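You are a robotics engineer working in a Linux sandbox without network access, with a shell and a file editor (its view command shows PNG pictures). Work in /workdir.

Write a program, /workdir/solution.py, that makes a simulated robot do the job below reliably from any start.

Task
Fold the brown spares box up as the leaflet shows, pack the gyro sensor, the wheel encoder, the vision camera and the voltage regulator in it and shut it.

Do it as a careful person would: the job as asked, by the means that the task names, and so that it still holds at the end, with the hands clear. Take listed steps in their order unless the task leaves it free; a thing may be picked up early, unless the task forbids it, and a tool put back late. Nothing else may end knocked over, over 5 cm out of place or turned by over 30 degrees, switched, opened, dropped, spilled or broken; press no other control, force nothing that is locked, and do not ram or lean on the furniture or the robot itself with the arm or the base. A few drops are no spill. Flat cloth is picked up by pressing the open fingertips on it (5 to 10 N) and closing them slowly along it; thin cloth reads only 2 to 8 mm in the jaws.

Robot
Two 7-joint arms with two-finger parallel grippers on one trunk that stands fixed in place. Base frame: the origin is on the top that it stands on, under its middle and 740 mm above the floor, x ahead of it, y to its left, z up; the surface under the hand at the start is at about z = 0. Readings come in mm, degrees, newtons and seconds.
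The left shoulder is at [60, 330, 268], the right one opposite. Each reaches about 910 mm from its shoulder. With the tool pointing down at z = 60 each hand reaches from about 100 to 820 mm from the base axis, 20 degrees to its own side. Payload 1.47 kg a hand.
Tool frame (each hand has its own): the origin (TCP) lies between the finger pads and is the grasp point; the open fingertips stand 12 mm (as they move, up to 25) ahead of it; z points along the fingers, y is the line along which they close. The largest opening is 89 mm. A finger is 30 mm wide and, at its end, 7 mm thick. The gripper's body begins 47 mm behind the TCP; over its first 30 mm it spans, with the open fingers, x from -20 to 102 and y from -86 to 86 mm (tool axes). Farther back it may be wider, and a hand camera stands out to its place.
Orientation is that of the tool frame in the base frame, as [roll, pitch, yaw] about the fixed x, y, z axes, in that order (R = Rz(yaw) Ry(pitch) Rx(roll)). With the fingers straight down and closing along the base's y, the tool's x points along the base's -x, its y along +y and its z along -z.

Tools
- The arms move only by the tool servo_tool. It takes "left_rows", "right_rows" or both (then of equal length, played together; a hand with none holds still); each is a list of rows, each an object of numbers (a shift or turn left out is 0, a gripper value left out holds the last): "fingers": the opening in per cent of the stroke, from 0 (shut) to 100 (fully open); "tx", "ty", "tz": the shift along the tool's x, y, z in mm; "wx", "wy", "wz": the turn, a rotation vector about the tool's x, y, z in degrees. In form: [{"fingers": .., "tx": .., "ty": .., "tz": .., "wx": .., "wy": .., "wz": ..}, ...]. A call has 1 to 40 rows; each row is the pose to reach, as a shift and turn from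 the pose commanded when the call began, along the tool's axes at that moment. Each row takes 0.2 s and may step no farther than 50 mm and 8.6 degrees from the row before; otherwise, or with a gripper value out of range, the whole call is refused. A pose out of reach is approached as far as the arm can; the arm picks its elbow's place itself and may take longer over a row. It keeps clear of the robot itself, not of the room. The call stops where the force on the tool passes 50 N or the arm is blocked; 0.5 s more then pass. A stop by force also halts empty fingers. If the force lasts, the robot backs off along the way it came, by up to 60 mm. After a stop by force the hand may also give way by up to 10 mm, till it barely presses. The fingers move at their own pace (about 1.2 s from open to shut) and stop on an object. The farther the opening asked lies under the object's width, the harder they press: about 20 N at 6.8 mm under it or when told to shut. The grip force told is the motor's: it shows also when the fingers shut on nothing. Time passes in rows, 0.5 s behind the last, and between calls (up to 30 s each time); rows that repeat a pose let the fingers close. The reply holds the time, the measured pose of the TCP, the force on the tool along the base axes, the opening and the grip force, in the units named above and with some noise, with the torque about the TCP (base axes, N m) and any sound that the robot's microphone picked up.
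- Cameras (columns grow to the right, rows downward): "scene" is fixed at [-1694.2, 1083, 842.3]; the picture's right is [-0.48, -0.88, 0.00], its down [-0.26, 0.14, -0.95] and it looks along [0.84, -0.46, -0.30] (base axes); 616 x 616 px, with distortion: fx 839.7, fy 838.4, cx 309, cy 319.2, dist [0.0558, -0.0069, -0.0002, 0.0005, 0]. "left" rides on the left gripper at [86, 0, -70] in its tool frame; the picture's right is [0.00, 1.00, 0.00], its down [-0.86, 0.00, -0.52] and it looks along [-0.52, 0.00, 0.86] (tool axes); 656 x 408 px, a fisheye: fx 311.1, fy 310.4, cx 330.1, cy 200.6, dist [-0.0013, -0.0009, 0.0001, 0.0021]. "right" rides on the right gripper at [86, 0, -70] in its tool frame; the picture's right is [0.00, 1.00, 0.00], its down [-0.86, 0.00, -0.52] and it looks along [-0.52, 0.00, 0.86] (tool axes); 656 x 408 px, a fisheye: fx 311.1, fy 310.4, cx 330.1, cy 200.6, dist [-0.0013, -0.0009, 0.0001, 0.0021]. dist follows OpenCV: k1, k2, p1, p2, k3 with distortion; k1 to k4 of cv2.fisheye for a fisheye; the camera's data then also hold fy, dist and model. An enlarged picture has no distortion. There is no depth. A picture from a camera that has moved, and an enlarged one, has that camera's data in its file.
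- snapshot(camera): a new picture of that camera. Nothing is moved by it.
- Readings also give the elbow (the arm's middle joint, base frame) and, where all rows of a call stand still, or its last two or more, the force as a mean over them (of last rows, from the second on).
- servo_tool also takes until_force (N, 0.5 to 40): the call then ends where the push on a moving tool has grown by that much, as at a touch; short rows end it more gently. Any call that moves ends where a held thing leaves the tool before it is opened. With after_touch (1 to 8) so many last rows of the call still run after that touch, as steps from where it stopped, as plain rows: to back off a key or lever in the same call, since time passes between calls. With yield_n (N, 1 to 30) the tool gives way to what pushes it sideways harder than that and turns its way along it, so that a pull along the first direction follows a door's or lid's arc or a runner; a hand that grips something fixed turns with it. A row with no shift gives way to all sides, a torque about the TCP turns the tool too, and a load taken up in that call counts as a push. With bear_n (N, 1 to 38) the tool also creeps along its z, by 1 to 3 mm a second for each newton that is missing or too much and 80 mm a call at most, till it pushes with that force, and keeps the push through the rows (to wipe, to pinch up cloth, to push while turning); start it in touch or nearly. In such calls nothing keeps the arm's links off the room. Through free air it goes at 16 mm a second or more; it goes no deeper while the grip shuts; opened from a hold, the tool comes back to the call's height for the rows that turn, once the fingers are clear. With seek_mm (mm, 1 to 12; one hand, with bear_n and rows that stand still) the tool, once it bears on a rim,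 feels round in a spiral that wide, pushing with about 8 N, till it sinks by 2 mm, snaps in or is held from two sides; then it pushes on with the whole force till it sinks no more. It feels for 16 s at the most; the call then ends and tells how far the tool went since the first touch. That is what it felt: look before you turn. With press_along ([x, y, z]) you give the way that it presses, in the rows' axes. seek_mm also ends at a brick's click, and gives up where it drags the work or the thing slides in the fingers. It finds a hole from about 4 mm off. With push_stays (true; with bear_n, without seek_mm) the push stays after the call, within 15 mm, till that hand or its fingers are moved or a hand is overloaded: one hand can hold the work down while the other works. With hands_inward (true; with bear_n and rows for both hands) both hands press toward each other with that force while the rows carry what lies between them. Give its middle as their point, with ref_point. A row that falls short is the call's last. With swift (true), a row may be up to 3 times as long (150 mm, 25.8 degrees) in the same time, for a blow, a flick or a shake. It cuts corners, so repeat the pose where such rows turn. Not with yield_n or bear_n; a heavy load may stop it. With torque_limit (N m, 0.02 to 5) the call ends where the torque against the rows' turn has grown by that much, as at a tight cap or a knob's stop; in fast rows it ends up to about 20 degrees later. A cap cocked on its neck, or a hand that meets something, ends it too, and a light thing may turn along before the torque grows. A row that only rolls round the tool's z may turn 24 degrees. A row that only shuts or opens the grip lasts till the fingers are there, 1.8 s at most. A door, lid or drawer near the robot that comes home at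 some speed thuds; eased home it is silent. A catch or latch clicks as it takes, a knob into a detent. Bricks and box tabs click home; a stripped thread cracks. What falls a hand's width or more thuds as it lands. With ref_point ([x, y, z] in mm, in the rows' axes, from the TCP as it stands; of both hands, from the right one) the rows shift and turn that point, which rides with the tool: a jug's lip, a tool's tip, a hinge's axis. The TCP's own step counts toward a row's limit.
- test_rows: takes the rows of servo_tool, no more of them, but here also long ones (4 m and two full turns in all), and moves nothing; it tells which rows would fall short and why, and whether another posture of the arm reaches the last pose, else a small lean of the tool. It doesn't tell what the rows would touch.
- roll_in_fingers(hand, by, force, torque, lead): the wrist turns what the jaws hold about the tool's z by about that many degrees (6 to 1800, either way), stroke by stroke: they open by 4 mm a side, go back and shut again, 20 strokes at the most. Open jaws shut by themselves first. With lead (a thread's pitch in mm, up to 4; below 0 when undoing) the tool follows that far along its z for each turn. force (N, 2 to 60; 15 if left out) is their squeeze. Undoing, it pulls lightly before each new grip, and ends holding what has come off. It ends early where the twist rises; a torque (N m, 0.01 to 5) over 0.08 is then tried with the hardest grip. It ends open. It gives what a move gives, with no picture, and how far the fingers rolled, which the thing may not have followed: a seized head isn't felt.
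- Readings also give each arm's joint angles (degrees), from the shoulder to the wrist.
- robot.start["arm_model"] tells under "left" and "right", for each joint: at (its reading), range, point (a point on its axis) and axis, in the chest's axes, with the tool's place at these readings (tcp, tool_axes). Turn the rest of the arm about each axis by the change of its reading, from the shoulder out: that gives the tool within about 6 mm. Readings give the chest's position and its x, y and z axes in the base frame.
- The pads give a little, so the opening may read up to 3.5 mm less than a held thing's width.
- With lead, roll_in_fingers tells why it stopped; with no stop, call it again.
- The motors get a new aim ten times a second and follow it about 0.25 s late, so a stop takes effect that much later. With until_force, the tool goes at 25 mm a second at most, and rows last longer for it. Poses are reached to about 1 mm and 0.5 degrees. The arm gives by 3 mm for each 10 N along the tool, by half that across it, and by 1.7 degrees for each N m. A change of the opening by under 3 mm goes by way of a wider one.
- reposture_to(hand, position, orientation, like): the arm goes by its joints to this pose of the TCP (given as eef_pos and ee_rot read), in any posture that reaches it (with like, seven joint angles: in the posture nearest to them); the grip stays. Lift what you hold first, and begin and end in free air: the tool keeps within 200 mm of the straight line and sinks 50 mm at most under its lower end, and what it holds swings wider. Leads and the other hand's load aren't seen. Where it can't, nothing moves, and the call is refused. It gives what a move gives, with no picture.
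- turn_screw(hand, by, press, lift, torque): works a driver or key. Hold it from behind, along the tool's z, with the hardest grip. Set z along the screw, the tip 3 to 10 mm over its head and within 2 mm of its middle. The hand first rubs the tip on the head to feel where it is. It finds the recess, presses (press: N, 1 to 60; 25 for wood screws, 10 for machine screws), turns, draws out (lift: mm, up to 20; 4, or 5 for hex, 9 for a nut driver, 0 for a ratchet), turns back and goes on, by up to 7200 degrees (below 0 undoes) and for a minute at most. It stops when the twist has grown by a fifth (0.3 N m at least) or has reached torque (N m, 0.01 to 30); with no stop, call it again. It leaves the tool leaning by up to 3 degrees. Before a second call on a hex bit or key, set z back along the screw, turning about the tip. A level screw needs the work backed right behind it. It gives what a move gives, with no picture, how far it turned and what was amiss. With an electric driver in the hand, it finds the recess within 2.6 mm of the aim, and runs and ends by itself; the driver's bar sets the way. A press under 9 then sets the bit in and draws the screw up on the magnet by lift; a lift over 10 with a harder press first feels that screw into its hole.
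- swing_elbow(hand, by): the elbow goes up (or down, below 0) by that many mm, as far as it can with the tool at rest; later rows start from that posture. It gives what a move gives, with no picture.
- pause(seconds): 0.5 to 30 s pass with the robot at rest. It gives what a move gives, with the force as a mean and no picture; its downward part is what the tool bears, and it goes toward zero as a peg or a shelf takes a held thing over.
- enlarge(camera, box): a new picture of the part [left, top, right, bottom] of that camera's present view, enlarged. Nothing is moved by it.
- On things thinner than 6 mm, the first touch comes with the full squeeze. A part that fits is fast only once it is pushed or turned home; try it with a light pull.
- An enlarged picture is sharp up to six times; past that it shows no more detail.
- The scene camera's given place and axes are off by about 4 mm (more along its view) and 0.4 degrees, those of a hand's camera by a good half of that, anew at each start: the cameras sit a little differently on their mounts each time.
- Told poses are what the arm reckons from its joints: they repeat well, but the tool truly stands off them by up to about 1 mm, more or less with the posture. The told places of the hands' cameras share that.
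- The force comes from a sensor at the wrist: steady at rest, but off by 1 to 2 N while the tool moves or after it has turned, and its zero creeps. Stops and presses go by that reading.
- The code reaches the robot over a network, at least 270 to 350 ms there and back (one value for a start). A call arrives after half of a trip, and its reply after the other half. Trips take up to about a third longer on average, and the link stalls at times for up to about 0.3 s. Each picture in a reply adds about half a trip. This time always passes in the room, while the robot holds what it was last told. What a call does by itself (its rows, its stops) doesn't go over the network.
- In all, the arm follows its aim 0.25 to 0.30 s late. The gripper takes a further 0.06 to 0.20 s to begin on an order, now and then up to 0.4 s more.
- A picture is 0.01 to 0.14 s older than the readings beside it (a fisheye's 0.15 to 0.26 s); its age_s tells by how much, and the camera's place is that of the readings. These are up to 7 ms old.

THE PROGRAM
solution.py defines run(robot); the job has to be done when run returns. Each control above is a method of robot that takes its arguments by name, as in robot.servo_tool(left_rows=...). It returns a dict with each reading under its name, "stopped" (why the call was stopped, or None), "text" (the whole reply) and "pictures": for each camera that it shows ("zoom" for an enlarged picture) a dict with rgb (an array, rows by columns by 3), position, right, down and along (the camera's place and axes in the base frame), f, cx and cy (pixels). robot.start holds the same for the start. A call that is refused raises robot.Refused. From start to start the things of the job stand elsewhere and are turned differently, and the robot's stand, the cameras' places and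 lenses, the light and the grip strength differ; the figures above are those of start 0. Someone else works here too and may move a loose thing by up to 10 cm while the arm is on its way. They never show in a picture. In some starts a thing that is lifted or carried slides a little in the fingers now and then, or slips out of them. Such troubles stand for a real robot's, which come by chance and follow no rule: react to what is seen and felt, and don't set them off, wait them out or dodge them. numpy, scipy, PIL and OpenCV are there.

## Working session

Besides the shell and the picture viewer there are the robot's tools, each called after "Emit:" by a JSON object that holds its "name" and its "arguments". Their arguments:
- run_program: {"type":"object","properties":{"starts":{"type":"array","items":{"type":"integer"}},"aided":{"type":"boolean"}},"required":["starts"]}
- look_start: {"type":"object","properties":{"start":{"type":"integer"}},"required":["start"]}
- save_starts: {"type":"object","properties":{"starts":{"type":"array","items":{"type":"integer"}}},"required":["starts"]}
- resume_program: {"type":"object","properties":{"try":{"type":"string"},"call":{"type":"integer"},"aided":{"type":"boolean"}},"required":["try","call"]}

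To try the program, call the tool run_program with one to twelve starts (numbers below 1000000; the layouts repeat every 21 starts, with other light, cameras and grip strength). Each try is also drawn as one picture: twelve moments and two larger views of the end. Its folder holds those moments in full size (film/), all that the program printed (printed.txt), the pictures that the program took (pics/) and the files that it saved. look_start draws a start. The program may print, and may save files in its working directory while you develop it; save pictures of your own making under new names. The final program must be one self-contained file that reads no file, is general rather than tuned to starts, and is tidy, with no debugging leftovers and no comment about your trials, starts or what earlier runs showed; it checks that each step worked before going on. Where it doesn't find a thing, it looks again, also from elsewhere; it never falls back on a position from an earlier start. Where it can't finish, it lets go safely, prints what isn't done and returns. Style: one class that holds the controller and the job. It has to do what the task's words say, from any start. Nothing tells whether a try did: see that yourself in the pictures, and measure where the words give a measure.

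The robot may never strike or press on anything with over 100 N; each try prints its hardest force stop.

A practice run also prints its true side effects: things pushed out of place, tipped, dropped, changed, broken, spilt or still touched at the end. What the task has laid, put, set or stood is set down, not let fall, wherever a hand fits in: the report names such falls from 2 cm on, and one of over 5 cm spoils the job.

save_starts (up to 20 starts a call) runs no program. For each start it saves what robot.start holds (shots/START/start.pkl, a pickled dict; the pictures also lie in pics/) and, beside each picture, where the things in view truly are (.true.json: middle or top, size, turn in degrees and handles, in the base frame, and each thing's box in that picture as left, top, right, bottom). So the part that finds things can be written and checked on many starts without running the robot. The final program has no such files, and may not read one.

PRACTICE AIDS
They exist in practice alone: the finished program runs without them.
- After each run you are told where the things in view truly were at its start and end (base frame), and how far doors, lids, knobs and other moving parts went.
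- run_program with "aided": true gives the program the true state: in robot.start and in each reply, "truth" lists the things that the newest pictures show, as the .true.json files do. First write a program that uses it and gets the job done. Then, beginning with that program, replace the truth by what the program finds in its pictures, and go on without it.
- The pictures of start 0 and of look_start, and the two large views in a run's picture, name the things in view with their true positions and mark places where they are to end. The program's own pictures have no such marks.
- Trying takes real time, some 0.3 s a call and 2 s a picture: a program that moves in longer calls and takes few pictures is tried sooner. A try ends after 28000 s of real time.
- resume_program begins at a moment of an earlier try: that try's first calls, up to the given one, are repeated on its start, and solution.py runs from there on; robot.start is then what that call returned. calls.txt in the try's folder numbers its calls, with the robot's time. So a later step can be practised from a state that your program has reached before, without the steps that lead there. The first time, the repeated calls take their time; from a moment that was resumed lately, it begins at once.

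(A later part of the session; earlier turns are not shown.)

```bash
cd /workdir && sed -n 420,700p dev/prog.py
```

```text
                    inside, outside = self.sample(mask, self.project(picture, places))
                    score = score + np.nansum(inside - outside, axis=1)
                trials.append((score.max(), self.lid_side, *grid[score.argmax(), :2], yaw))
        _, self.lid_side, *box = max(trials)
        self.box = np.array(box, float)

    # ------------------------------------------------------------------ holding and moving the box

    def press(self, hand, spot, camera, push, lean=(0, 0), opening=0, brace=(0, 0)):
        """Hold the card down with the fingertips at `spot` (u, v), braced sideways against the other hand's push."""
        self.move(hand, [self.at((*spot, z), camera, opening, lean) for z in (60, 6)])
        inward = self.unit([*(self.SHOULDERS[hand] - self.aim[hand][0][:2]), 0]) @ self.box_axes()
        zero = np.clip(self.tare[hand][2], -5, 5)
        self.move(hand, self.WAIT * 2, bear_n=8 + zero, push_stays=True)
        bearing = dict(mm=2, bear_n=push + zero, push_stays=True)
        self.move(hand, [self.shifted(hand, inward * push / 4)] + self.WAIT, **bearing)
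        if any(brace):
            missing = (self.force(hand)[:2] + brace) / 2.2
            self.move(hand, [self.shifted(hand, [*missing, 0])] + self.WAIT, **bearing)
        self.require(self.force(hand)[2] > push / 2, 'the holding hand does not bear on the card')

    def pinch(self, hand, spot, camera, thickness, height, lean=(0, 0)):
        """Grip an upright wall from above at `spot` (u, v)."""
        self.travel(hand, self.at((*spot, 85), camera, 32, lean))
        self.locate(hand)
        over = [self.at((*spot, z), camera, opening, lean) for z, opening in ((62, 32), (height, 32), (height, 0))]
        self.move(hand, over[:1] * 2 + over[1:] + self.WAIT, mm=15)
        self.require(abs(self.width(hand) - thickness) < 2.2, 'the wall is not between the fingers')

    def pinch_side(self, hand, side, v):
        self.pinch(hand, (side * (self.SIDE_U - 2), v), self.away(hand), 3, 27, (-side * 5, 0))

    def let_go(self, hand, height=75):
        self.move(hand, [(None, None, 26)] + self.WAIT[:2])
        self.rise(hand, height)

    def slide_box(self, hand, place):
        """Slide the box, by the wall that the hand grips, to a working place."""
        position, rotation = self.aim[hand]
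        grip, turned = self.to_box(position), self.box_axes().T @ rotation
        self.box = np.array([place[0], -self.lid_side * place[1], 0.0])
        self.move(hand, [(self.to_base(grip), self.box_axes() @ turned, 0)] + self.WAIT[:1], mm=12, deg=2)

    def carry_by_far_side(self, place):
        self.pinch_side(self.back, 1, -10)
        self.slide_box(self.back, place)
        self.let_go(self.back, 85)
        self.park(self.back)

    def far_and_near_hand(self):
        return ('left', 'right') if self.box[1] < 0 else ('right', 'left')

    def drag_blank(self):
        """Draw the flat blank to the first working place; it follows the fingertips two thirds of their way."""
        hand, flank = self.far_and_near_hand()[0], np.sign(self.box[1])
        for _ in range(12):
            way = np.abs(self.FAR_SIDE_PLACE) * [1, flank] - self.box[:2]
            if (np.abs(way) < [7, 16]).all():
                return self.park(hand)
            stroke = 1.5 * way / max(1, *np.abs(way) / 70)
            spot = np.clip(self.to_box([*([175, flank * 115] - stroke / 2), 0])[:2], [-60, -150], [110, 200])
            self.travel(hand, self.at((*spot, 130), 0))
            if self.locate(hand) > 15:
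                continue
            self.press(hand, spot, 0, 11)
            self.move(hand, [(self.aim[hand][0] + [*stroke, 0], None, None)] + self.WAIT[:1], mm=6)
            self.rise(hand, 140)
            self.locate(hand)
        raise RuntimeError('the blank does not follow the fingers')

    # ------------------------------------------------------------------ the tray

    def lift_edge(self, hand, hinge, out, length, camera, angle, radius):
        """Catch the edge of a flat panel on a pad and bend it up, so that it stays off the table.

        Returns by how much the edge lay farther out than reckoned.
        """
        out = np.array(out)

        def pad(r, z):
            return self.at((*(hinge + out * r), z), camera, 40, out * 6, out)

        for _ in range(3):
            self.move(hand, [pad(length + 6, 40)] + [pad(length + r, z) for r, z in (
                (6, 8), (6, 2), (6, -5), (6, -5), (1, -5), (-3, -5), (-8, -6), (-8, -6), (-8, -6))])
            edge = (self.pad_place(hand, out)[:2] - hinge) @ out
            pushed = edge - 11
            arc = [pad(pushed, -7)] * 2 + [pad(pushed + radius * (cos(a) - 1), radius * sin(a)) for a in range(0, angle + 1, 6)]
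            self.move(hand, arc + self.WAIT[:2])
            if self.force(hand)[:2] @ out > 3:
                return edge + 0.5 - length
        raise RuntimeError('the edge slips off the finger')

    def fold_side(self, side):
        """Fold the far (+1) or near (-1) side up; card springs back, so it is bent nearly flat inward."""
        far, near = self.far_and_near_hand()
        hand, holder = (near, far) if side > 0 else (far, near)
        out, camera, length, inward = np.array([side, 0]), self.away(hand), self.SIDE, sin(self.away(near))
        hinge = np.array([side * self.SIDE_U, inward * (20 if side > 0 else 3)])
        spot = (-side * 52, self.to_box([self.box[0] - side * 52, np.sign(self.box[1]) * (130 - 4 * side), 0])[1])

        def pad(r, z, opening, lean=9):
            return self.at((*(hinge + out * r), z), camera, opening, out * lean, out)

        def bent(angle, r=length - 8):
            return pad(r * cos(angle) + 1.5 * sin(angle), 1.5 + r * sin(angle) - 1.5 * cos(angle), 16,
                       np.interp(angle, [80, 140], [9, 15]))

        hovers = {hand: pad(length + 6, 70, 40, 6), holder: self.at((*spot, 70), self.away(holder), 0, -out * 11)}
        self.travel(near, hovers[near])
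        self.travel(far, self.at((-70, inward * 50, 120), self.away(far)), hovers[far])
        self.locate(holder)
        self.press(holder, spot, self.away(holder), 33, -out * 11, brace=out * 5)
        self.locate(hand)
        hinge = hinge + out * self.lift_edge(hand, hinge, out, length, camera, 24, length)
        under = [pad(length + r, z, 30) for r, z in ((5, 22), (5, 2), (5, 2), (-3, 2), (-8, 2), (-8, 2))]
        arc = [pad(length * cos(a) - 8 + a / 20, length * sin(a) - 4 - a / 16, 30 if a < 60 else 16)
               for a in range(14, 81, 6)]
        self.move(hand, under + arc, mm=8)
        top = 160
        for _ in range(5):
            self.move(hand, [bent(a) for a in np.linspace(95, top, 6)] + self.WAIT * 2, mm=14)
            self.require(3 < np.linalg.norm(self.force(hand)) < 25, 'the side does not bend under the finger')
            place = self.pad_place(hand, out)
            top = min(175, top + 147 - self.heading([(place[:2] - hinge) @ out, place[2] - self.HALF_CARD]))
            self.move(hand, [bent(a) for a in (140, 125, 110, 90, 70)], mm=14)
        self.rise(hand, 75)
        self.park(self.front, self.back)

    def fold_ear(self, side, end):
        """Swing the front (-1) or back (+1) ear of a side inward, pushing low down with the outer pad."""
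        hand, holder = (self.back, self.front) if end > 0 else (self.front, self.back)
        spot, aside, lean = ((-side * 42, -52), 90 + side * 25, (0, -5)) if end > 0 else ((75, 165), 70, (5, 0))
        camera, out, radius = self.away(hand), np.array([side, 0]), 39 if end > 0 else 45
        hinge = np.array([side * self.SIDE_U, end * self.EAR_V])
        finger = np.array([(side * thick, half * wide) for wide, thick in ((15, 0), (15, 6), (8, 11))
                           for half in (1, -1)])

        def astride(v, z, lean=0):
            return self.at((hinge[0], end * v, z), camera, 30, (0, -end * lean))

        def turned(angle):
            along = np.array([-side * sin(angle), end * cos(angle)])
            normal = np.array([side * cos(angle), end * sin(angle)])
            weights = np.exp(-finger @ normal / 1.5)
            corner = weights @ finger / weights.sum()
            lever = radius - np.interp(angle, [0, 70], [26, 0])
            point = hinge + lever * along + self.HALF_CARD * normal - corner
            lean = np.interp(angle, [15, 45], [8, 0])
            opening = np.interp(angle, [80, 110], [28, 22])
            return self.at((*point, 7 + lean / 4), camera, opening, out * 1.5 - along * lean, out)

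        self.pinch_side(hand, side, end * 45)
        self.slide_box(hand, self.EAR_PLACES[side, end])
        self.travel(holder, self.at((*spot, 85), aside, 0, lean))
        self.press(holder, spot, aside, 16, lean)
        self.move(hand, [astride(45, 27), astride(45, 27), astride(65, 9, 4), astride(100, 9, 8)]
                  + [turned(a) for a in np.linspace(12, 162, 16)] + self.WAIT, mm=12)
        self.move(hand, [turned(a) for a in np.linspace(162, 70, 6)], mm=20)
        self.rise(hand, 75)
        if end > 0:
            nudge = ((12, 70), (12, 36), (-5, 36), (-5, 36), (12, 36))
            self.move(hand, [self.at((hinge[0] + side * r, 55, z), camera, 36, pad=out) for r, z in nudge], mm=12)
            self.rise(hand, 75)
        self.park(holder, hand)

    def front_pad(self, r, z, opening, lean, side=-1):
        """The front hand's outer (-1) or inner (+1) pad, r in front of the front wall's crease."""
        return self.at((0, -self.WALL_V - r, z), 0, opening, (0, -lean), (0, side))

    def front_arc(self, start, end):
        """The outer pad's way that swings the front strip up."""
        angles = np.arange(start, end + 1, 6)
        return [self.front_pad(r * cos(a), r * sin(a), 30, 20)
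                for a, r in zip(angles, np.maximum(72, self.STRIP - 9 - 0.6 * angles))]

    def hold_for_front(self, spot):
        self.travel(self.front, self.front_pad(self.STRIP + 25, 110, 40, 6))
        self.travel(self.back, self.at((*spot, 75), 30, 0, (5, 6)))
        self.locate(self.back)
        self.press(self.back, spot, 30, 33, (5, 6), brace=(0, -5))
        self.locate(self.front)

    def ease_front_strip(self):
        """Bend the front strip off the table, so that it passes over what lies in front of the box."""
        self.hold_for_front((45, 0))
        self.lift_edge(self.front, np.array([0, -self.WALL_V]), (0, -1), self.STRIP, 0, 48, 58)
        under = [self.front_pad(self.STRIP + r, z, 30, 20) for r, z in ((7, 44), (7, 2), (7, 2), (-3, 2), (-9, 2))]
        self.move(self.front, under + self.front_arc(0, 78) + self.front_arc(30, 72)[::-1]
                  + [self.front_pad(110, 40, 30, 20), self.front_pad(130, 90, 30, 0)], mm=12)
        self.park(self.front, self.back)

    def fold_front(self):
        """Raise the front wall and roll the inner wall over the ears."""
        hand = self.front

        def inner(*places):
            return [self.front_pad(r, z, opening, lean, 1) for r, z, opening, lean in places]

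        self.carry_by_far_side(self.FRONT_PLACE)
        self.hold_for_front((45, 45))
        self.move(hand, [self.front_pad(135, 70, 30, 10), self.front_pad(125, 15, 30, 20)], mm=20)
        self.move(hand, self.front_arc(12, 102), mm=10)
        self.move(hand, [self.front_pad(30, 75, 50, 20), self.front_pad(70, 70, 50, 15),
                         self.front_pad(75, 110, 50, 10)]
                  + inner((90, 110, 0, 10), (90, 110, 0, 10), (90, 64, 0, 10)), mm=20)
        self.move(hand, inner(*[(r, z, 0, 10) for r, z in (
            (58, 64), (43, 69), (19, 75), (-9, 74), (-22, 68), (-31, 59))]), mm=10)
        self.move(hand, inner(*[(-31, 59, opening, 9) for opening in range(5, 51, 5)]))
        self.move(hand, inner((-38, 47, 50, 10), (-37, 40, 44, 10), (-36, 35, 38, 10), (-33, 29, 34.5, 10)), mm=4)
        self.move(hand, inner((-29, 23, 30.5, 8), (-25.5, 20, 27, 6), (-22, 17.5, 23.5, 4), (-22, 8, 23.5, 0))
                  + self.WAIT, mm=6)
        self.lock_front()
        self.park(hand, self.back)

    def lock_front(self):
        """Squeeze the inner wall home, rocking so that its tabs ride over the base, and click them in."""
        hand = self.front
        for _ in range(12):
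            width = self.width(hand)
            if width < 10.5:
                break
            opening = width - 14 if width > 18 else 0
            self.move(hand, [self.at((0, width / 2 - 86, z), 0, opening, (0, -lean))
                             for z, lean in ((10, -1), (13, 5), (13, 5), (11, 0))] + self.WAIT, mm=2, deg=1.5)
        self.require(7.5 < self.width(hand) < 10.5, 'the inner wall did not come home')
        self.let_go(hand, 70)
        self.move(hand, [self.at((0, -75, 70), 0)] + self.WAIT)
        self.move(hand, [self.at((0, -75, 43), 0)] + self.WAIT, mm=3)
        self.require('click' in self.reply['text'], 'the tabs did not click home')

    # ------------------------------------------------------------------ the lid

    def hold_front_wall(self):
        self.pinch(self.front, (0, -78), 0, 9.7, 20)

    def raise_lid(self):
        """Tip the tray to get a finger under the lid, swing the lid up and draw the back wall up by it."""
        hand, u = self.back, 50

        def pad(v, z, lean=0, opening=40):
            return self.at((u, v, z), 0, opening, (0, lean), (0, 1))

        def tray(tilt):
            return self.at((0, -83 + 5 * cos(tilt) - 20 * sin(tilt), 5 * sin(tilt) + 20 * cos(tilt)), 0, 0, (0, -tilt))

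        def grip(wall, crease, opening=0, along=120):
            return self.at((u, *self.on_lid(wall, crease, along)), 0, opening, (0, 90 - wall - crease))

        self.hold_front_wall()
        self.slide_box(self.front, self.LID_PLACE)
        self.travel(hand, pad(335, 80, 35))
        self.move(self.front, [tray(7)])
        self.move(hand, [pad(335, 2, 35), pad(305, 2, 35)] + self.WAIT, mm=10)
        self.move(self.front, [tray(0)])
        arc = [pad(*self.on_lid(0, a, 174 - a / 20, 1.5), np.interp(a, [20, 75], [35, 0])) for a in range(5, 86, 5)]
        self.move(hand, arc + [pad(120, 178), pad(126, 178, 0, 12)] + self.WAIT + [pad(126, 160, 0, 12)], mm=20)
        self.move(hand, [grip(20, 70, 12, 140), grip(5, 85, 12, 130), grip(2, 88, 12)] + self.WAIT
                  + [grip(2, 88)] + self.WAIT, mm=8)
        self.require(1.5 < self.width(hand) < 6, 'the lid is not between the fingers')
        self.move(hand, [grip(4, 100)] + self.WAIT + [grip(4 + 96 * k, 100 - 98 * k) for k in np.linspace(0, 1, 14)]
                  + self.WAIT, mm=8)
        self.move(hand, [grip(100 - 64 * k, 2 + 52 * k) for k in np.linspace(0, 1, 8)] + [grip(36, 54, 14)]
                  + self.WAIT + [grip(38, 52, 14, 124), grip(38, 52, 14, 170), grip(38, 52, 40, 212)], mm=12)

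    def fold_wing(self, side):
        """Grip a wing of the upright lid from above and roll it round its crease, far past square."""
        hand = self.back
        v, z = self.on_lid(39, 51, 119)

        def grip(angle, opening=0, above=0):
            point = (side * (self.WING_U + 41 * cos(angle)), v - 41 * sin(angle), z + above)
            return self.at(point, -90 + side * (90 - angle), opening)

        self.slide_box(self.front, (self.LID_PLACE[0] - 10 - 13 * side, self.LID_PLACE[1]))
        self.travel(hand, grip(0, 70, 92))
        self.locate(hand)
        self.move(hand, [grip(0, 70, 90), grip(0, 70, 5), grip(0, 14, 5)] + self.WAIT + [grip(0, 14), grip(0)]
                  + self.WAIT)
        self.require(1.5 < self.width(hand) < 6, 'the wing is not between the fingers')
        for start, end in ((0, 70), (70, 70), (70, 70), (70, 95)):
```

```bash
cd /workdir && sed -n 700,930p dev/prog.py; cat dev/aid.py; cat dev/build.sh; cat dev/vt.py; cat dev/ed.py; cat dev/exp.sh; cat dev/lg.sh
```

```text
        for start, end in ((0, 70), (70, 70), (70, 70), (70, 95)):
            self.move(hand, [grip(a) for a in np.arange(163, start, -7.9)[::-1]] + self.WAIT * 2
                      + [grip(a) for a in np.linspace(163, end, 13)])
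        self.require(self.width(hand) > 1.5, 'the wing slipped out of the fingers')
        self.move(hand, [grip(95, 35)] + self.WAIT + [grip(90, 35), grip(90, 35, 92)])

    def fold_lid_flap(self):
        """Grip the flap and carry the lid back while the hand tips forward, which bends the flap's crease."""
        hand = self.back

        def grip(slope, tilt, opening=0, along=16):
            v, z = self.on_lid(40, slope - 40, self.LID)
            return self.at((40, v - along * sin(tilt), z + along * cos(tilt)), 0, opening, (0, -tilt))

        self.travel(hand, grip(85, -20, 80, 65))
        self.move(hand, [grip(85, -20, 80), grip(88, -20)] + self.WAIT * 2)
        self.require(1.5 < self.width(hand) < 6, 'the flap is not between the fingers')
        self.move(hand, [grip(88 - 73 * k, 75 * k - 20) for k in np.linspace(0, 1, 14)] + self.WAIT)
        for _ in range(2):
            self.move(hand, [grip(15 + 20 * k, 55 - 50 * k) for k in np.r_[0:1:8j, 1:0:8j]] + self.WAIT)
            self.reply = self.robot.swing_elbow(hand=hand, by=20)
        self.require(self.width(hand) > 1.5, 'the flap slipped out of the fingers')
        self.move(hand, [grip(15 + 20 * k, 55 - 30 * k) for k in np.linspace(0, 1, 8)] + [grip(35, 25, 50)]
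                  + self.WAIT + [grip(35, 25, 50, 70)])
        self.park(hand)

    def shut_lid(self):
        """Bring the lid over from behind so that the wings run inside, tuck the flap in and press it home."""
        hand, u = self.back, 62

        def behind(v, z, opening=0, pad=None):
            return self.at((u, v, z), 0, opening, (2, 35), pad)

        def fork(wall, crease, along):
            clear = 1.5 + 5 * max(0, sin(145 - wall - crease))
            return behind(*self.on_lid(wall, crease, along, clear), 44, (0, -1))

        def before(v, z):
            return self.at((u, v - 4.5, z - 4), 0, 0, (5, -42))

        self.hold_front_wall()
        self.slide_box(self.front, self.SHUT_PLACE)
        self.travel(hand, behind(285, 170))
        self.move(hand, [behind(285, 75), behind(260, 75)])
        self.move(hand, [behind(127 + 135 * cos(a), 12 + 135 * sin(a)) for a in np.linspace(28, 88, 11)], mm=15)
        push = [behind(112, 8), behind(100, 20), behind(92, 32), behind(87, 36)]
        self.move(hand, [behind(138, 100), behind(138, 8)] + push + self.WAIT + push[::-1], mm=8)
        self.let_go(self.front, 80)
        self.move(self.front, [before(-95, 90), before(-95, 44), before(-83, 44)])
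        self.move(hand, [behind(135, 12), behind(140, 38), fork(50, 30, 12)] + self.WAIT + [fork(50, 38, 12)], mm=6)
        self.move(hand, [fork(60, 38, 12), fork(75, 40, 13), fork(88, 42, 15), fork(91, 48, 18), fork(91, 55, 22)]
                  + self.WAIT, mm=3)
        self.require(np.linalg.norm(self.force(hand)) < 6, 'a wing does not go in')
        self.move(hand, [fork(90, 62, 29), fork(90, 70, 36)] + self.WAIT, mm=4)
        self.require(np.linalg.norm(self.force(hand)) < 6, 'a wing does not go in')
        for deeper in (0, 2, 4):
            self.move(self.front, [before(-92, 52), before(-92, 84), before(-78, 83), before(deeper - 59, 80)]
                      + self.WAIT, mm=8)
            self.move_both({hand: [fork(90, crease + deeper, 35) for crease in (76, 82, 86)] + self.WAIT,
                            self.front: [before(-61, 70), before(-64, 62), before(-67, 58)]}, mm=3)
            self.move(self.front, [before(-90, 64)])
            self.move(hand, [fork(90, 91, 34)] + self.WAIT, mm=2)
            if self.force(hand)[2] < 9:
                break
            self.move(hand, [fork(90, 70, 36)] + self.WAIT, mm=4)
        else:
            raise RuntimeError('the flap does not go in')
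        self.move(hand, [self.shifted(hand, [0, 10, 40])])
        self.move(self.front, [before(-90, 140)])
        self.park(self.front)
        self.travel(hand, self.at((0, -50, 110), 0))
        self.move(hand, [self.at((0, -50, 49.5), 0)], until_force=10)
        self.rise(hand, 150)

    # ------------------------------------------------------------------ the parts

    def swung(self, hand, waypoint):
        """The way from a pose close beside an arm's column, round the column, to the robot's front."""
        column = np.array([*self.SHOULDERS[hand], 0])
        position, rotation, opening = waypoint
        angle = -45 * np.sign(column[1]) - self.wrist_angles(hand, waypoint)[0]
        if np.linalg.norm((position - column)[:2]) > 290 and position[0] > 130:
            return [waypoint]
        turns = Rotation.from_euler('z', np.linspace([0], [angle], 2 + int(abs(angle) / 22)), degrees=True)
        return [(column + turn @ (position - column), turn @ rotation, opening) for turn in turns.as_matrix()]

    def reachable(self, hand, waypoints):
        rows = self.rows(hand, self.route(hand, waypoints))
        return 'short by' not in self.robot.test_rows(**{hand + '_rows': rows})['text']

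    def room_at(self, points, name):
        """How far these points of the table are from the box's walls and from the other parts."""
        inside = np.abs(self.to_box(points)[:, :2]) - [self.SIDE_U, self.EAR_V]
        room = np.abs(inside.max(axis=1)).min() - 5
        for other, (x, y, _, yaw) in self.parts.items():
            if other != name:
                local = (points[:, :2] - [x, y]) @ [[cos(yaw), -sin(yaw)], [sin(yaw), cos(yaw)]]
                room = min(room, (np.abs(local) - np.array(self.PARTS[other][:2]) / 2).max(axis=1).min())
        return room

    def holding(self, place, lean, opening, above=0):
        """The waypoint with the fingers round a part that rests at `place` (x, y, z, the camera's heading)."""
        camera = np.array([cos(place[3]), sin(place[3]), 0])
        rotation = self.tool_axes([0, 0, -cos(lean)] - camera * sin(lean), camera)
        return place[:3] + [0, 0, 2 + 15 * sin(abs(lean)) + above] - 24.5 * rotation[:, 2], rotation, opening

    def choose_grip(self, hand, name, slot):
        """The turn against the part, the lean and the part's size across the jaws of the best grip in reach."""
        grips = []
        for turn in (0, 90, 180, 270):
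            place, span = self.parts[name] + [0, 0, 0, turn], self.PARTS[name][turn % 180 == 0]
            fingers = [(x, side * (span / 2 + 16), 0) for x in (-15, 0, 15) for side in (1, -1)]
            room = self.room_at(place[:3] + fingers @ self.holding(place, 0, 0)[1].T, name)
            for lean in range(-20, 21, 5):
                hover = self.holding(place, lean, span + 18, 57 - place[2])
                radius = np.linalg.norm((hover[0] - 247 * hover[1][:, 2])[:2] - self.SHOULDERS[hand])
                if radius > 203 and abs(self.wrist_angles(hand, hover)[1]) < 160:
                    cost = abs(lean) + span + max(0, 225 - radius) + 4 * max(0, 4 - room)
                    grips.append((cost, turn, lean, span, hover))
        for _, turn, lean, span, hover in sorted(grips, key=lambda grip: grip[0]):
            way = self.swung(hand, hover)
            down = self.holding(self.parts[name] + [0, 0, 0, turn], lean, span + 18)
            if self.reachable(hand, way[::-1] + [down] + way + [self.holding(slot, lean, span, z) for z in (54, 0)]):
                return turn, lean, span
        raise RuntimeError(f'the {name} is out of reach')

    def carry_part(self, hand, name, spot):
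        """Take a part and set it down in the box at `spot` (u, v). Returns whether it got there in the fingers."""

        def slot():
            camera = self.box_axes() @ [0, sin(self.away(hand)), 0]
            return np.array([*self.to_base([*spot, 3]), self.heading(camera)])

        def round_part(above, opening):
            return self.holding(self.parts[name] + [0, 0, 0, turn], lean, opening, above)

        turn, lean, span = self.choose_grip(hand, name, slot())
        way = self.swung(hand, round_part(57 - self.parts[name][2], span + 18))
        self.travel(hand, *way[::-1])
        expected = self.parts[name]
        if name not in self.see_parts(hand) or np.linalg.norm((self.parts[name] - expected)[:2]) > 12:
            self.travel(hand, *way)
            return False
        self.move(hand, [round_part(above, span + 18) for above in (35, 22)], mm=15)
        if self.move(hand, [round_part(0, span + 18)], mm=4, until_force=6):
            self.travel(hand, *way)
            return False
        self.move(hand, [round_part(0, span - 9)] + self.WAIT)
        way = self.swung(hand, round_part(57 - self.parts[name][2], None))
        self.move(hand, self.route(hand, way + [self.holding(slot(), lean, None, 54)]), mm=25)
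        self.locate(hand)
        self.move(hand, [self.holding(slot(), lean, None, above) for above in (54, 54, 22)], mm=15)
        if not self.move(hand, [self.holding(slot(), lean, None, 5)], mm=3, until_force=4):
            self.move(hand, [self.holding(slot(), lean, None, -2)], mm=1, until_force=3)
        held = abs(self.width(hand) - span) < 6
        self.move(hand, [(None, None, span + 10)] + self.WAIT)
        self.rise(hand, 110)
        return held

    def pack(self, name, spot):
        for _ in range(6):
            if name not in self.parts:
                self.search_parts(name)
            hand = min(self.SHOULDERS, key=lambda h: np.linalg.norm(self.parts[name][:2] - self.SHOULDERS[h]))
            if self.carry_part(hand, name, spot) and name in self.see_parts(hand):
                return
            del self.parts[name]
        raise RuntimeError(f'the {name} did not get into the box')

    def search_parts(self, name):
        """Look round the arms' columns till the part shows."""
        for hand in (self.front, self.back):
            for heading in (-60, 0, 60):
                outward = np.array([cos(heading), sin(heading), 0])
                view = ([*self.SHOULDERS[hand], 270] + 250 * outward, self.tool_axes([0, 0, -1], outward), 89)
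                way = self.swung(hand, view)
                self.travel(hand, *way[::-1])
                seen = self.see_parts(hand)
                self.travel(hand, *way)
                if name in seen:
                    return
            self.park(hand)
        raise RuntimeError(f'the {name} is nowhere to be seen')

    def make_room_to_pack(self):
        self.slide_box(self.front, self.PACK_PLACE)
        self.let_go(self.front, 110)

    # ------------------------------------------------------------------ the job

    def survey(self):
        for hand in ('right', 'left'):
            self.reposture(hand, self.parking(hand))
        self.locate('right')

    def steps(self):
        return [
            ('find the blank', self.survey),
            ('draw the blank into reach', self.drag_blank),
            ('fold the far side up', lambda: self.fold_side(1)),
            ('move the box', lambda: self.carry_by_far_side(self.NEAR_SIDE_PLACE)),
            ('fold the near side up', lambda: self.fold_side(-1)),
            ('fold the far front ear in', lambda: self.fold_ear(1, -1)),
            ('fold the near front ear in', lambda: self.fold_ear(-1, -1)),
            ('ease the front strip', self.ease_front_strip),
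            ('fold the far back ear in', lambda: self.fold_ear(1, 1)),
            ('fold the near back ear in', lambda: self.fold_ear(-1, 1)),
            ('fold and lock the front wall', self.fold_front),
            ('raise the back wall', self.raise_lid),
            ('fold the far wing', lambda: self.fold_wing(1)),
            ('fold the near wing', lambda: self.fold_wing(-1)),
            ('fold the flap', self.fold_lid_flap),
            ('move the box', self.make_room_to_pack),
            *[(f'pack the {name}', lambda job=(name, spot): self.pack(*job))
              for name, spot in zip(self.PARTS, self.SLOTS)],
            ('shut the lid', self.shut_lid)]

    def work(self):
        for name, step in self.steps():
            step()


def run(robot):
    BoxPacker(robot).work()


# ======================= development harness =======================
import inspect, pickle, traceback
from PIL import Image
np.set_printoptions(precision=1, suppress=True, linewidth=200)
class Spy:
    def __init__(s, r): s.r = r; s.start = r.start; s.Refused = r.Refused; s.n = CALL0; s.job = None
    def __getattr__(s, name):
        def f(**kw):
            rep = getattr(s.r, name)(**kw); s.n += 1; j = s.job
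            ln = '/'.join('%s:%d' % (f.function, f.lineno) for f in inspect.stack(0)[1:] if f.function not in ('move', 'move_both', 'travel', '<lambda>', 'work', 'run', 'g', 'attempt') and f.filename == __file__)
            x = [l for l in rep['text'].split('\n') if not l.startswith(('left_', 'right_', 'chest', 'time', 'stopped', 'left joints', 'right joints'))]
            o = '%d t%.0f %s %s' % (s.n, rep.get('time', 0), name if name != 'servo_tool' else '', ln)
            if name != 'test_rows':
              for h in ('left', 'right'):
                if h + '_rows' in kw or kw.get('hand') == h:
                    R = Rotation.from_euler('xyz', rep[h + '_ee_rot'], degrees=True).as_matrix()
                    o += ' %s %s F%s w%.1f g%.0f q%s' % (h[0], j.to_box(rep[h + '_eef_pos'] + 25 * R[:, 2]), np.array(rep[h + '_wrist_force']) @ j.box_axes(), rep[h + '_gripper_width'], rep[h + '_grip_force'], ','.join('%d' % v for v in rep[h + '_joint angles']))
            if name == 'snapshot':
                p = dict(rep['pictures'][kw['camera']]); h = kw['camera']
                p.update(truth=rep.get('truth'), box=np.array(j.box), lid_side=j.lid_side, step=j.stepname, where=ln, hand=h, bends=dict(getattr(j, 'bends', {})), reply={k: v for k, v in rep.items() if k.startswith(('left_', 'right_'))})
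                pickle.dump(p, open('v%03d.pkl' % s.n, 'wb')); Image.fromarray(p['rgb']).save('v%03d.png' % s.n); o += ' ' + h + j.brief(rep); x = []
            open('log.txt', 'a').write(o + (' STOP ' + rep['stopped'][:90] if rep.get('stopped') else '') + (' ' + str(x)[:250] if x else '') + '\n')
            return rep
        return f
class Aided(BoxPacker):
    stepname = ''; seen = {}; pseen = {}; shown = {}; boxtext = ''
    def brief(s, r):
        o = ''
        for t in r.get('truth') or []:
            n = t['name']
            if n == 'brown spares box': s.boxtext = ' box %s y%d t%d' % (np.array(t['centre']), t['yaw'], t['tilt']); o = s.boxtext + o
            elif n in s.PARTS:
                c = np.array([*t['centre'], t['yaw'], t['tilt']])
                if np.abs(c - s.pseen.setdefault(n, c)).max() > 2.5: o += ' %s%s' % (n.split()[0], c); s.pseen[n] = c
            elif 'now' in t:
                k = ''.join(w[0] for w in n[17:].split()).upper()
                if abs(t['now'] - s.seen.get(k, 0)) > 1.2: o += ' %s=%.0f' % (k, t['now']); s.seen[k] = t['now']
        return o
    def true_box(s, r):
        for t in r.get('truth') or []:
            if t['name'] == 'brown spares box':
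                s.lid_side = 1 if abs(t['yaw']) < 90 else -1
                if s.lid_side > 0: s.front, s.back = 'right', 'left'
                return np.array([*t['centre'][:2], (t['yaw'] + 90) % 180 - 90])
    if TRUTH:
        def locate(s, hand, **kw):
            b = s.true_box(s.robot.snapshot(camera=hand))
            if b is None: b = s.true_box(s.robot.snapshot(camera='scene'))
            d = np.linalg.norm((b - s.box)[:2]); s.box = b; return d
        def see_parts(s, hand):
            seen = {t['name']: np.array([*t['centre'][:2], t['foot_top_z'][0], t['yaw']]) for t in s.robot.snapshot(camera=hand)['truth'] if t['name'] in s.PARTS}
            s.parts.update(seen); return seen
        def survey(s):
            for hand in ('right', 'left'): s.reposture(hand, s.parking(hand))
            for hand in ('right', 'left'): s.locate(hand)
    def steps(s):
        def wrap(i, name, f):
            def g():
                s.stepname = name
                try: f()
                except Exception as e:
                    print('  !! %s: %s %s' % (name, e, [fr.lineno for fr in traceback.extract_tb(e.__traceback__)]))
                    if not RETRY or not isinstance(e, (RuntimeError, s.robot.Refused)):
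                        for c in ('scene', 'left', 'right'): s.robot.snapshot(camera=c)
                        print(s.robot.n, s.boxtext, s.seen); raise SystemExit
                    raise
                s.robot.snapshot(camera='scene')
                print('%d %s: call %d t%.0f%s %s' % (i, name[-18:], s.robot.n, s.reply['time'], s.boxtext, ' '.join('%s=%.0f' % kv for kv in s.seen.items() if abs(s.shown.get(kv[0], 0) - kv[1]) > 1.5))); s.shown.update(s.seen)
                if i == LAST: raise SystemExit
            return g
        return [(st[0], wrap(i, *st[:2]), *st[2:]) for i, st in enumerate(super().steps()) if i >= FIRST]
def run(robot):
    spy = Spy(robot); j = spy.job = Aided(spy)
    if FIRST:
        for c in ('scene', 'left', 'right'):
            b = j.true_box(spy.snapshot(camera=c))
            if b is not None: j.box = b; break
        exec(PRE)
    try: j.work()
    except SystemExit: pass
#!/bin/bash
# usage: build.sh [FIRST=0] [LAST=99] [CALL0=0] [TRUTH=1] [RETRY=0] [PRE="'code'"]
( cat /workdir/dev/prog.py; echo "FIRST=0; LAST=99; CALL0=0; TRUTH=1; RETRY=0; PRE=''"; for a in "$@"; do echo "$a"; done; cat /workdir/dev/aid.py ) > /workdir/solution.py
# offline vision tools
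import sys,glob,pickle,time,re,numpy as np,cv2
from PIL import Image
import prog
np.set_printoptions(precision=1,suppress=True,linewidth=200)
class Rb:
    def __init__(s): s.start={h+k:v for h in('left','right') for k,v in(('_ee_rot',[180,0,0]),('_eef_pos',[0,0,0]))}
    def snapshot(s,camera): return {'pictures':{camera:s.p}}
def job(): return prog.BoxPacker(Rb())
def pic(j,f):
    p=pickle.load(open(f,'rb')); j.robot.p=p; return j.picture(p['hand']) if p['hand']!='scene' else p
def tbox(p):
    for t in p['truth'] or []:
        if t['name']=='brown spares box': return np.array([*t['centre'][:2],(t['yaw']+90)%180-90]),(1 if abs(t['yaw'])<90 else -1)
    return None,None
def tbends(p,side):
    o={}
    for t in p['truth'] or []:
        if 'now' in t:
            n=t['name'][17:].replace('lid wing','wing').replace('lid flap','flap').replace('left','far' if side<0 else 'near').replace('right','near' if side<0 else 'far'); o[n]=t['now']
    return o
def draw(j,p,s=2,reach=3):
    im=cv2.resize(np.clip(p['rgb'],0,255).astype(np.uint8),None,fx=s,fy=s,interpolation=cv2.INTER_CUBIC)
    panel,flat,out=j.silhouette(p); P=np.einsum('nij,nj->ni',j.fold_model(j.bends.values())[panel],flat)
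    for q in j.project(p,j.to_base(P)): cv2.circle(im,tuple(int(round(v)) for v in (q+.5)*s-.5),1,(255,0,0),-1)
    for q in j.find_edges(p,reach)[0][2]: cv2.circle(im,tuple(int(round(v)) for v in (q+.5)*s-.5),1,(0,255,0),-1)
    return im
def edit(*pairs, f='/workdir/dev/prog.py'):
    s=open(f).read()
    for a,b in pairs:
        if isinstance(a,tuple):
            i=s.index(a[0]); j=s.index(a[1],i+1); assert s.count(a[0])==1,a[0]; s=s[:i]+b+s[j:]
        else:
            assert s.count(a)==1,(s.count(a),a); s=s.replace(a,b)
    open(f,'w').write(s)
#!/bin/bash
# exp.sh CALL0 < body of test(s)
/workdir/dev/build.sh FIRST=1 CALL0=$1; ( echo "def test(s):"; echo "    def T(c='left'): print(s.robot.n, s.brief(s.robot.snapshot(camera=c)))"; sed 's/^/    /'; echo "BoxPacker.steps=lambda s:[('s',None),('t',lambda:test(s))]" ) >> /workdir/solution.py
#!/bin/bash
# lg.sh run from to
awk -v a=$2 -v b=$3 '$1>=a && $1<=b' /workdir/runs/$1/log.txt | sed -E 's/ q-?[0-9]+(,-?[0-9]+){6}//g; s/  +/ /g; s/\[ /[/g; s/t0 snapshot [^ ]*//' | grep -v 'park:' | cut -c1-${4:-170}
```

```bash
cd /workdir && nproc && free -g | head -2 && cat dev/mont.py && grep snapshot runs/071_start22/log.txt | cut -c1-200
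```

```text
2
               total        used        free      shared  buff/cache   available
Mem:               3           0           3           0           0           3
import sys,glob
from PIL import Image, ImageDraw
# usage: mont.py cols scale files...
cols=int(sys.argv[1]); sc=float(sys.argv[2]); fs=sys.argv[3:]
ims=[Image.open(f).convert('RGB') for f in fs]; ims=[i.resize((int(i.width*sc),int(i.height*sc)),Image.LANCZOS) for i in ims]
w=max(i.width for i in ims); rows=[ims[i:i+cols] for i in range(0,len(ims),cols)]; hs=[max(i.height for i in r) for r in rows]
W=Image.new('RGB',(w*cols,sum(hs))); d=ImageDraw.Draw(W); k=0
for j,r in enumerate(rows):
    for i,im in enumerate(r):
        W.paste(im,(i*w,sum(hs[:j]))); d.text((i*w+3,sum(hs[:j])+2),'/'.join(fs[k].split('/')[-2:])[:-4],fill=(255,255,0),stroke_width=1,stroke_fill=(0,0,0)); k+=1
W.save('/tmp/a.png')
3 t0 snapshot locate:801/survey:809 right box [  94. -148.    2.] y-176 t0
4 t0 snapshot locate:801/survey:809 left box [  94. -148.    2.] y-176 t0
5 t0 snapshot  scene box [  94. -148.    2.] y-176 t0
7 t0 snapshot locate:801/drag_blank:310 left box [  94. -148.    2.] y-176 t0
13 t0 snapshot locate:801/drag_blank:315 left box [ 139. -159.    2.] y-180 t0
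17 t0 snapshot  scene box [ 139. -159.    2.] y-180 t0
20 t0 snapshot locate:801/fold_side:359 left box [ 139. -159.    2.] y-180 t0
25 t0 snapshot locate:801/fold_side:361 right box [ 139. -160.    2.] y-180 t0
44 t0 snapshot  scene box [ 140. -157.    2.] y180 t0 LBE=-14 LS=87 LFE=-14
46 t0 snapshot locate:801/pinch:272/pinch_side:278/carry_by_far_side:292 right box [ 140. -157.    2.] y180 t0
53 t0 snapshot  scene box [ 200. -129.    2.] y-180 t0
56 t0 snapshot locate:801/fold_side:359 right box [ 200. -129.    2.] y-180 t0
61 t0 snapshot locate:801/fold_side:361 left box [ 200. -129.    2.] y-180 t0
80 t0 snapshot  scene box [ 196. -131.    2.] y-180 t0 RBE=-12
82 t0 snapshot locate:801/pinch:272/pinch_side:278/fold_ear:400 left box [ 196. -131.    2.] y-180 t0 RS=86 RFE=-12
96 t0 snapshot  scene box [ 200. -128.    2.] y-180 t0 LS=81
98 t0 snapshot locate:801/pinch:272/pinch_side:278/fold_ear:400 left box [ 200. -128.    2.] y-180 t0 LFE=89
112 t0 snapshot  scene box [ 221. -137.    2.] y179 t0 RS=81
115 t0 snapshot locate:801/hold_for_front:427/ease_front_strip:433 right box [ 221. -137.    2.] y179 t0 RFE=89
120 t0 snapshot locate:801/hold_for_front:429/ease_front_strip:433 left box [ 221. -136.    1.] y179 t0
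131 t0 snapshot  scene box [ 218. -139.    2.] y180 t0
133 t0 snapshot locate:801/pinch:272/pinch_side:278/fold_ear:400 right box [ 218. -139.    2.] y180 t0 FW=22 WT=12
149 t0 snapshot  scene box [204. -10.   2.] y180 t0 IW=8 LBE=89
151 t0 snapshot locate:801/pinch:272/pinch_side:278/fold_ear:400 right box [204. -10.   2.] y180 t0 RFE=88 LS=87
167 t0 snapshot  scene box [223.  -6.   2.] y180 t0
169 t0 snapshot locate:801/pinch:272/pinch_side:278/carry_by_far_side:292/fold_front:447 right box [223.  -6.   2.] y180 t0 RBE=89
178 t0 snapshot locate:801/hold_for_front:427/fold_front:448 right box [ 202. -124.    2.] y180 t0 RS=87
183 t0 snapshot locate:801/hold_for_front:429/fold_front:448 left box [ 203. -124.    2.] y180 t0
203 t0 snapshot  scene box [ 198. -124.    2.] y-180 t0 LS=89
205 t0 snapshot locate:801/pinch:272/hold_front_wall:482/raise_lid:497 left box [ 198. -124.    2.] y-180 t0 WT=86 IW=93 FW=89 RFE=90 RS=89
216 t0 snapshot  scene box [203.   4.   2.] y180 t0 IW=95
219 t0 snapshot locate:801/fold_wing:524 right box [181.   4.   2.] y180 t1
226 t0 snapshot  scene box [181.   4.   2.] y180 t0 LF=-26 LLW=90
229 t0 snapshot locate:801/fold_wing:524 right box [205.   4.   2.] y180 t0
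236 t0 snapshot  scene box [205.   4.   2.] y180 t0 RLW=89
248 t0 snapshot  scene box [205.   4.   2.] y180 t0 BW=13
252 t0 snapshot  scene box [215. -85.   2.] y180 t0 LF=68
254 t0 snapshot see_parts:805/search_parts:705/pack:690 left box [215. -85.   2.] y180 t0 L=32
258 t0 snapshot see_parts:805/carry_part:668/pack:692 left box [215. -85.   2.] y180 t0
263 t0 snapshot locate:801/carry_part:678/pack:692 left box [215. -85.   2.] y180 t0 gyro[ 253. -118.   64.  -90.    0.]
269 t0 snapshot see_parts:805/pack:692 left box [215. -85.   2.] y180 t0 gyro[ 253. -119.   11.  -90.    0.]
270 t0 snapshot  scene box [215. -85.   2.] y180 t0
273 t0 snapshot see_parts:805/carry_part:668/pack:692 left box [215. -85.   2.] y180 t0
278 t0 snapshot locate:801/carry_part:678/pack:692 left box [215. -85.   2.] y180 t0 wheel[ 177. -118.   65.  -90.    0.]
284 t0 snapshot see_parts:805/pack:692 left box [215. -85.   2.] y180 t0 wheel[ 177. -119.   11.  -90.    0.]
285 t0 snapshot  scene box [215. -85.   2.] y180 t0
288 t0 snapshot see_parts:805/carry_part:668/pack:692 left box [215. -85.   2.] y180 t0
293 t0 snapshot locate:801/carry_part:678/pack:692 left box [215. -85.   2.] y180 t0 vision[254. -56.  66. -90.   0.]
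299 t0 snapshot see_parts:805/pack:692 left box [215. -85.   2.] y180 t0 vision[255. -56.  12. -90.   0.]
300 t0 snapshot  scene box [215. -85.   2.] y180 t0
303 t0 snapshot see_parts:805/carry_part:668/pack:692 left box [215. -85.   2.] y180 t0
308 t0 snapshot locate:801/carry_part:678/pack:692 left box [215. -85.   2.] y180 t0 voltage[176. -56.  64. -90.   0.]
314 t0 snapshot see_parts:805/pack:692 left box [215. -85.   2.] y180 t0 voltage[176. -56.  11. -90.   0.]
315 t0 snapshot  scene box [215. -85.   2.] y180 t0
317 t0 snapshot locate:801/pinch:272/hold_front_wall:482/shut_lid:568 left box [215. -85.   2.] y180 t0
342 t0 snapshot  scene box [201.  -6.   2.] y-179 t0 gyro[239. -39.  11. -89.   0.] wheel[163. -40.  11. -89.   0.] vision[240.  24.  12. -89.   0.] voltage[161.  23.  11. -89.   0.] L=93 LF=87
```

```bash
cd /workdir && cat dev/mock.py; ls runs/071_start22 | head -8; ls runs/071_start22/film
```

```text
import os, sys, json, glob, pickle, inspect
import numpy as np
from scipy.spatial.transform import Rotation as Rot
import kin
from kin import fk, ik, follow, spheres, gap, MAST, col
import prog
def truth(s):
    T={}
    for f in glob.glob(f'/workdir/shots/{s}/pics/*.true.json'):
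        for t in json.load(open(f))['things']: T[t['name']]=t
    return T
LEAF=[(s,truth(s)['leaflet']) for s in range(21) if 'leaflet' in truth(s)]
def leaf(S):
    best=(999,0)
    for s,t in LEAF:
        a=np.radians(t['yaw']); w=np.array([np.cos(a),np.sin(a),0]); n=np.array([-np.sin(a),np.cos(a),0]); n*=np.sign(n[0])
        o=np.array([*t['centre'][:2],0])-96.5*n; e=n*np.sin(.44)+np.array([0,0,np.cos(.44)])
        d=S[:,:3]-o; c=np.clip(d@w,-210,210)[:,None]*w+np.clip(d@e,0,293)[:,None]*e
        best=min(best,((np.linalg.norm(d-c,axis=1)-S[:,3]).min(),s))
    return best
class Robot:
    class Refused(Exception): pass
    def __init__(s,n):
        r=pickle.load(open(f'/workdir/shots/{n}/start.pkl','rb')); s.q={h:np.array(r[h+'_joint angles']) for h in('left','right')}; s.w={h:89 for h in s.q}
        s.cmd={h:fk(h,s.q[h])[:2] for h in s.q}; s.t=0; s.start=s.reply(); s.log={}; s.leaf='leaflet' in truth(n)
    def reply(s):
        r=dict(stopped=None,text='',time=s.t)
        for h in s.q:
            r[h+'_eef_pos']=s.cmd[h][0]; r[h+'_ee_rot']=Rot.from_matrix(s.cmd[h][1]).as_euler('xyz',degrees=True); r[h+'_gripper_width']=s.w[h]; r[h+'_wrist_force']=np.zeros(3); r[h+'_joint angles']=s.q[h]
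        return r
    def note(s,k,v,h,extra=''):
        if v<s.log.get(k,(1e9,))[0]:
            ln=[f.lineno for f in inspect.stack(0) if f.filename.endswith('prog.py') and f.function not in('move','move_both','travel','<lambda>')]
            p,R=s.cmd[h]; s.log[k]=(v,'%s@%s L%s%s'%(h[0],np.round(p+25*R[:,2]).astype(int).tolist(),'/'.join(map(str,ln)),extra))
    def check(s,hs):
        S={h:spheres(h,s.q[h],s.w[h]) for h in s.q}; A={h:np.vstack(S[h]) for h in S}
        G=np.array([[gap(a,b) for b in S['right']] for a in S['left']]); i=np.unravel_index(G.argmin(),G.shape)
        s.note('arms',G.min()-10,hs[0],' '+'HWU'[i[0]]+'HWU'[i[1]])
        for h in hs:
            o='left' if h=='right' else 'right'; q=s.q[h]
            s.note('mast',gap(A[h],MAST)-15,h); s.note('own',gap(np.vstack(S[h][:2]),col(h))-35,h); s.note('oth',gap(A[h],col(o))-30,h)
            p,R=s.cmd[h]; s.note('axis',min(np.hypot(*((p-R[:,2]*k)[:2]-[60,y])) for k in(60,150,247) for y in(330,-330))-185,h)
            s.note('q4',(177-q[3])*4,h); s.note('q7',170-abs(q[6]),h)
            if s.leaf and A[h][:,0].max()>230: g,n=leaf(A[h]); s.note('leaf',g,h,' s%d'%n)
    def servo_tool(s,left_rows=None,right_rows=None,**kw):
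        W={h:r for h,r in(('left',left_rows),('right',right_rows)) if r}; c0=dict(s.cmd); n=len(next(iter(W.values()))); assert n<=40
        for i in range(n):
            for h in W:
                r=W[h][i]; p0,R0=c0[h]; p=p0+R0@[r['tx'],r['ty'],r['tz']]; R=R0@Rot.from_rotvec([r['wx'],r['wy'],r['wz']],degrees=True).as_matrix()
                assert np.linalg.norm(p-s.cmd[h][0])<=50 and np.degrees(Rot.from_matrix(R@s.cmd[h][1].T).magnitude())<=8.6
                s.cmd[h]=(p,R); s.w[h]=r.get('fingers',s.w[h]/.89)*.89
                q=s.q[h].copy(); q[0]+=q[2]*.1; q[2]*=.9
                s.q[h],ok=ik(h,p,R,q)
                if not ok: s.note('IK',-1,h)
            s.check(list(W))
        s.t+=n*.2+.85; return s.reply()
    def test_rows(s,**kw): return s.reply()
    swing_elbow=test_rows
    def reposture_to(s,hand,position,orientation,like):
        R=Rot.from_euler('xyz',orientation,degrees=True).as_matrix(); s.cmd[hand]=(np.array(position),R); s.q[hand],ok=ik(hand,np.array(position),R,like); s.check([hand]); s.t+=2; return s.reply()
class Job(prog.BoxPacker):
    seen=False
    def require(s,*a): pass
    def force(s,h):
        f=inspect.stack(0)[1].frame
        return np.array([0,0,f.f_locals['push']]) if f.f_code.co_name=='press' else np.r_[np.array(f.f_locals.get('out',[0,0]))*9,0]
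    def pad_place(s,h,side): return super().pad_place(h,side)+np.r_[np.array(side)*12.5,0]
    def locate(s,*a,**k):
        f=inspect.stack(0)[1].frame
        if f.f_code.co_name=='drag_blank' and s.aim['left'][0][2]>150: s.box[:2]+=f.f_locals['way']*.9
        return 0
    def see_parts(s,hand):
        seen={n:np.array([*t['centre'][:2],9,t['yaw']]) for n,t in truth(N).items() if n in s.PARTS}; s.parts.update(seen); return seen
    def carry_part(s,*a): super().carry_part(*a); return True
    def survey(s):
        for hand in ('right','left'): s.reposture(hand,s.parking(hand))
        t=truth(N)['brown spares box']; s.lid_side=1 if abs(t['yaw'])<90 else -1; s.box=np.array([*t['centre'][:2],(t['yaw']+90)%180-90])
        if s.lid_side>0: s.front,s.back='right','left'
if __name__=='__main__':
    N=int(sys.argv[1]); r=Robot(N); j=Job(r); only=sys.argv[2:]
    for name,step in j.steps():
        if os.environ.get('END','zzz') in name: break
        r.log={}; step()
        if not only or any(o in name for o in only):
            for k,(v,t) in r.log.items():
                if v<float(os.environ.get('M',12)): print('%d %s: %s %d %s'%(N,name[-16:],k,v,t))
calls.txt
film
film.png
log.txt
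pics
printed.txt
solution.py
v003.pkl
00_0s.png
01_49s.png
02_84s.png
03_131s.png
04_201s.png
05_303s.png
06_398s.png
07_536s.png
08_626s.png
09_678s.png
10_769s.png
11_866s.png
```

```bash
cd /workdir/runs/071_start22 && python3 ../../dev/mont.py 4 0.6 v003.png v004.png v007.png v020.png v025.png v046.png v082.png v115.png v120.png v133.png v169.png v183.png v205.png v219.png v263.png v317.png
```

```text
(no output)
```

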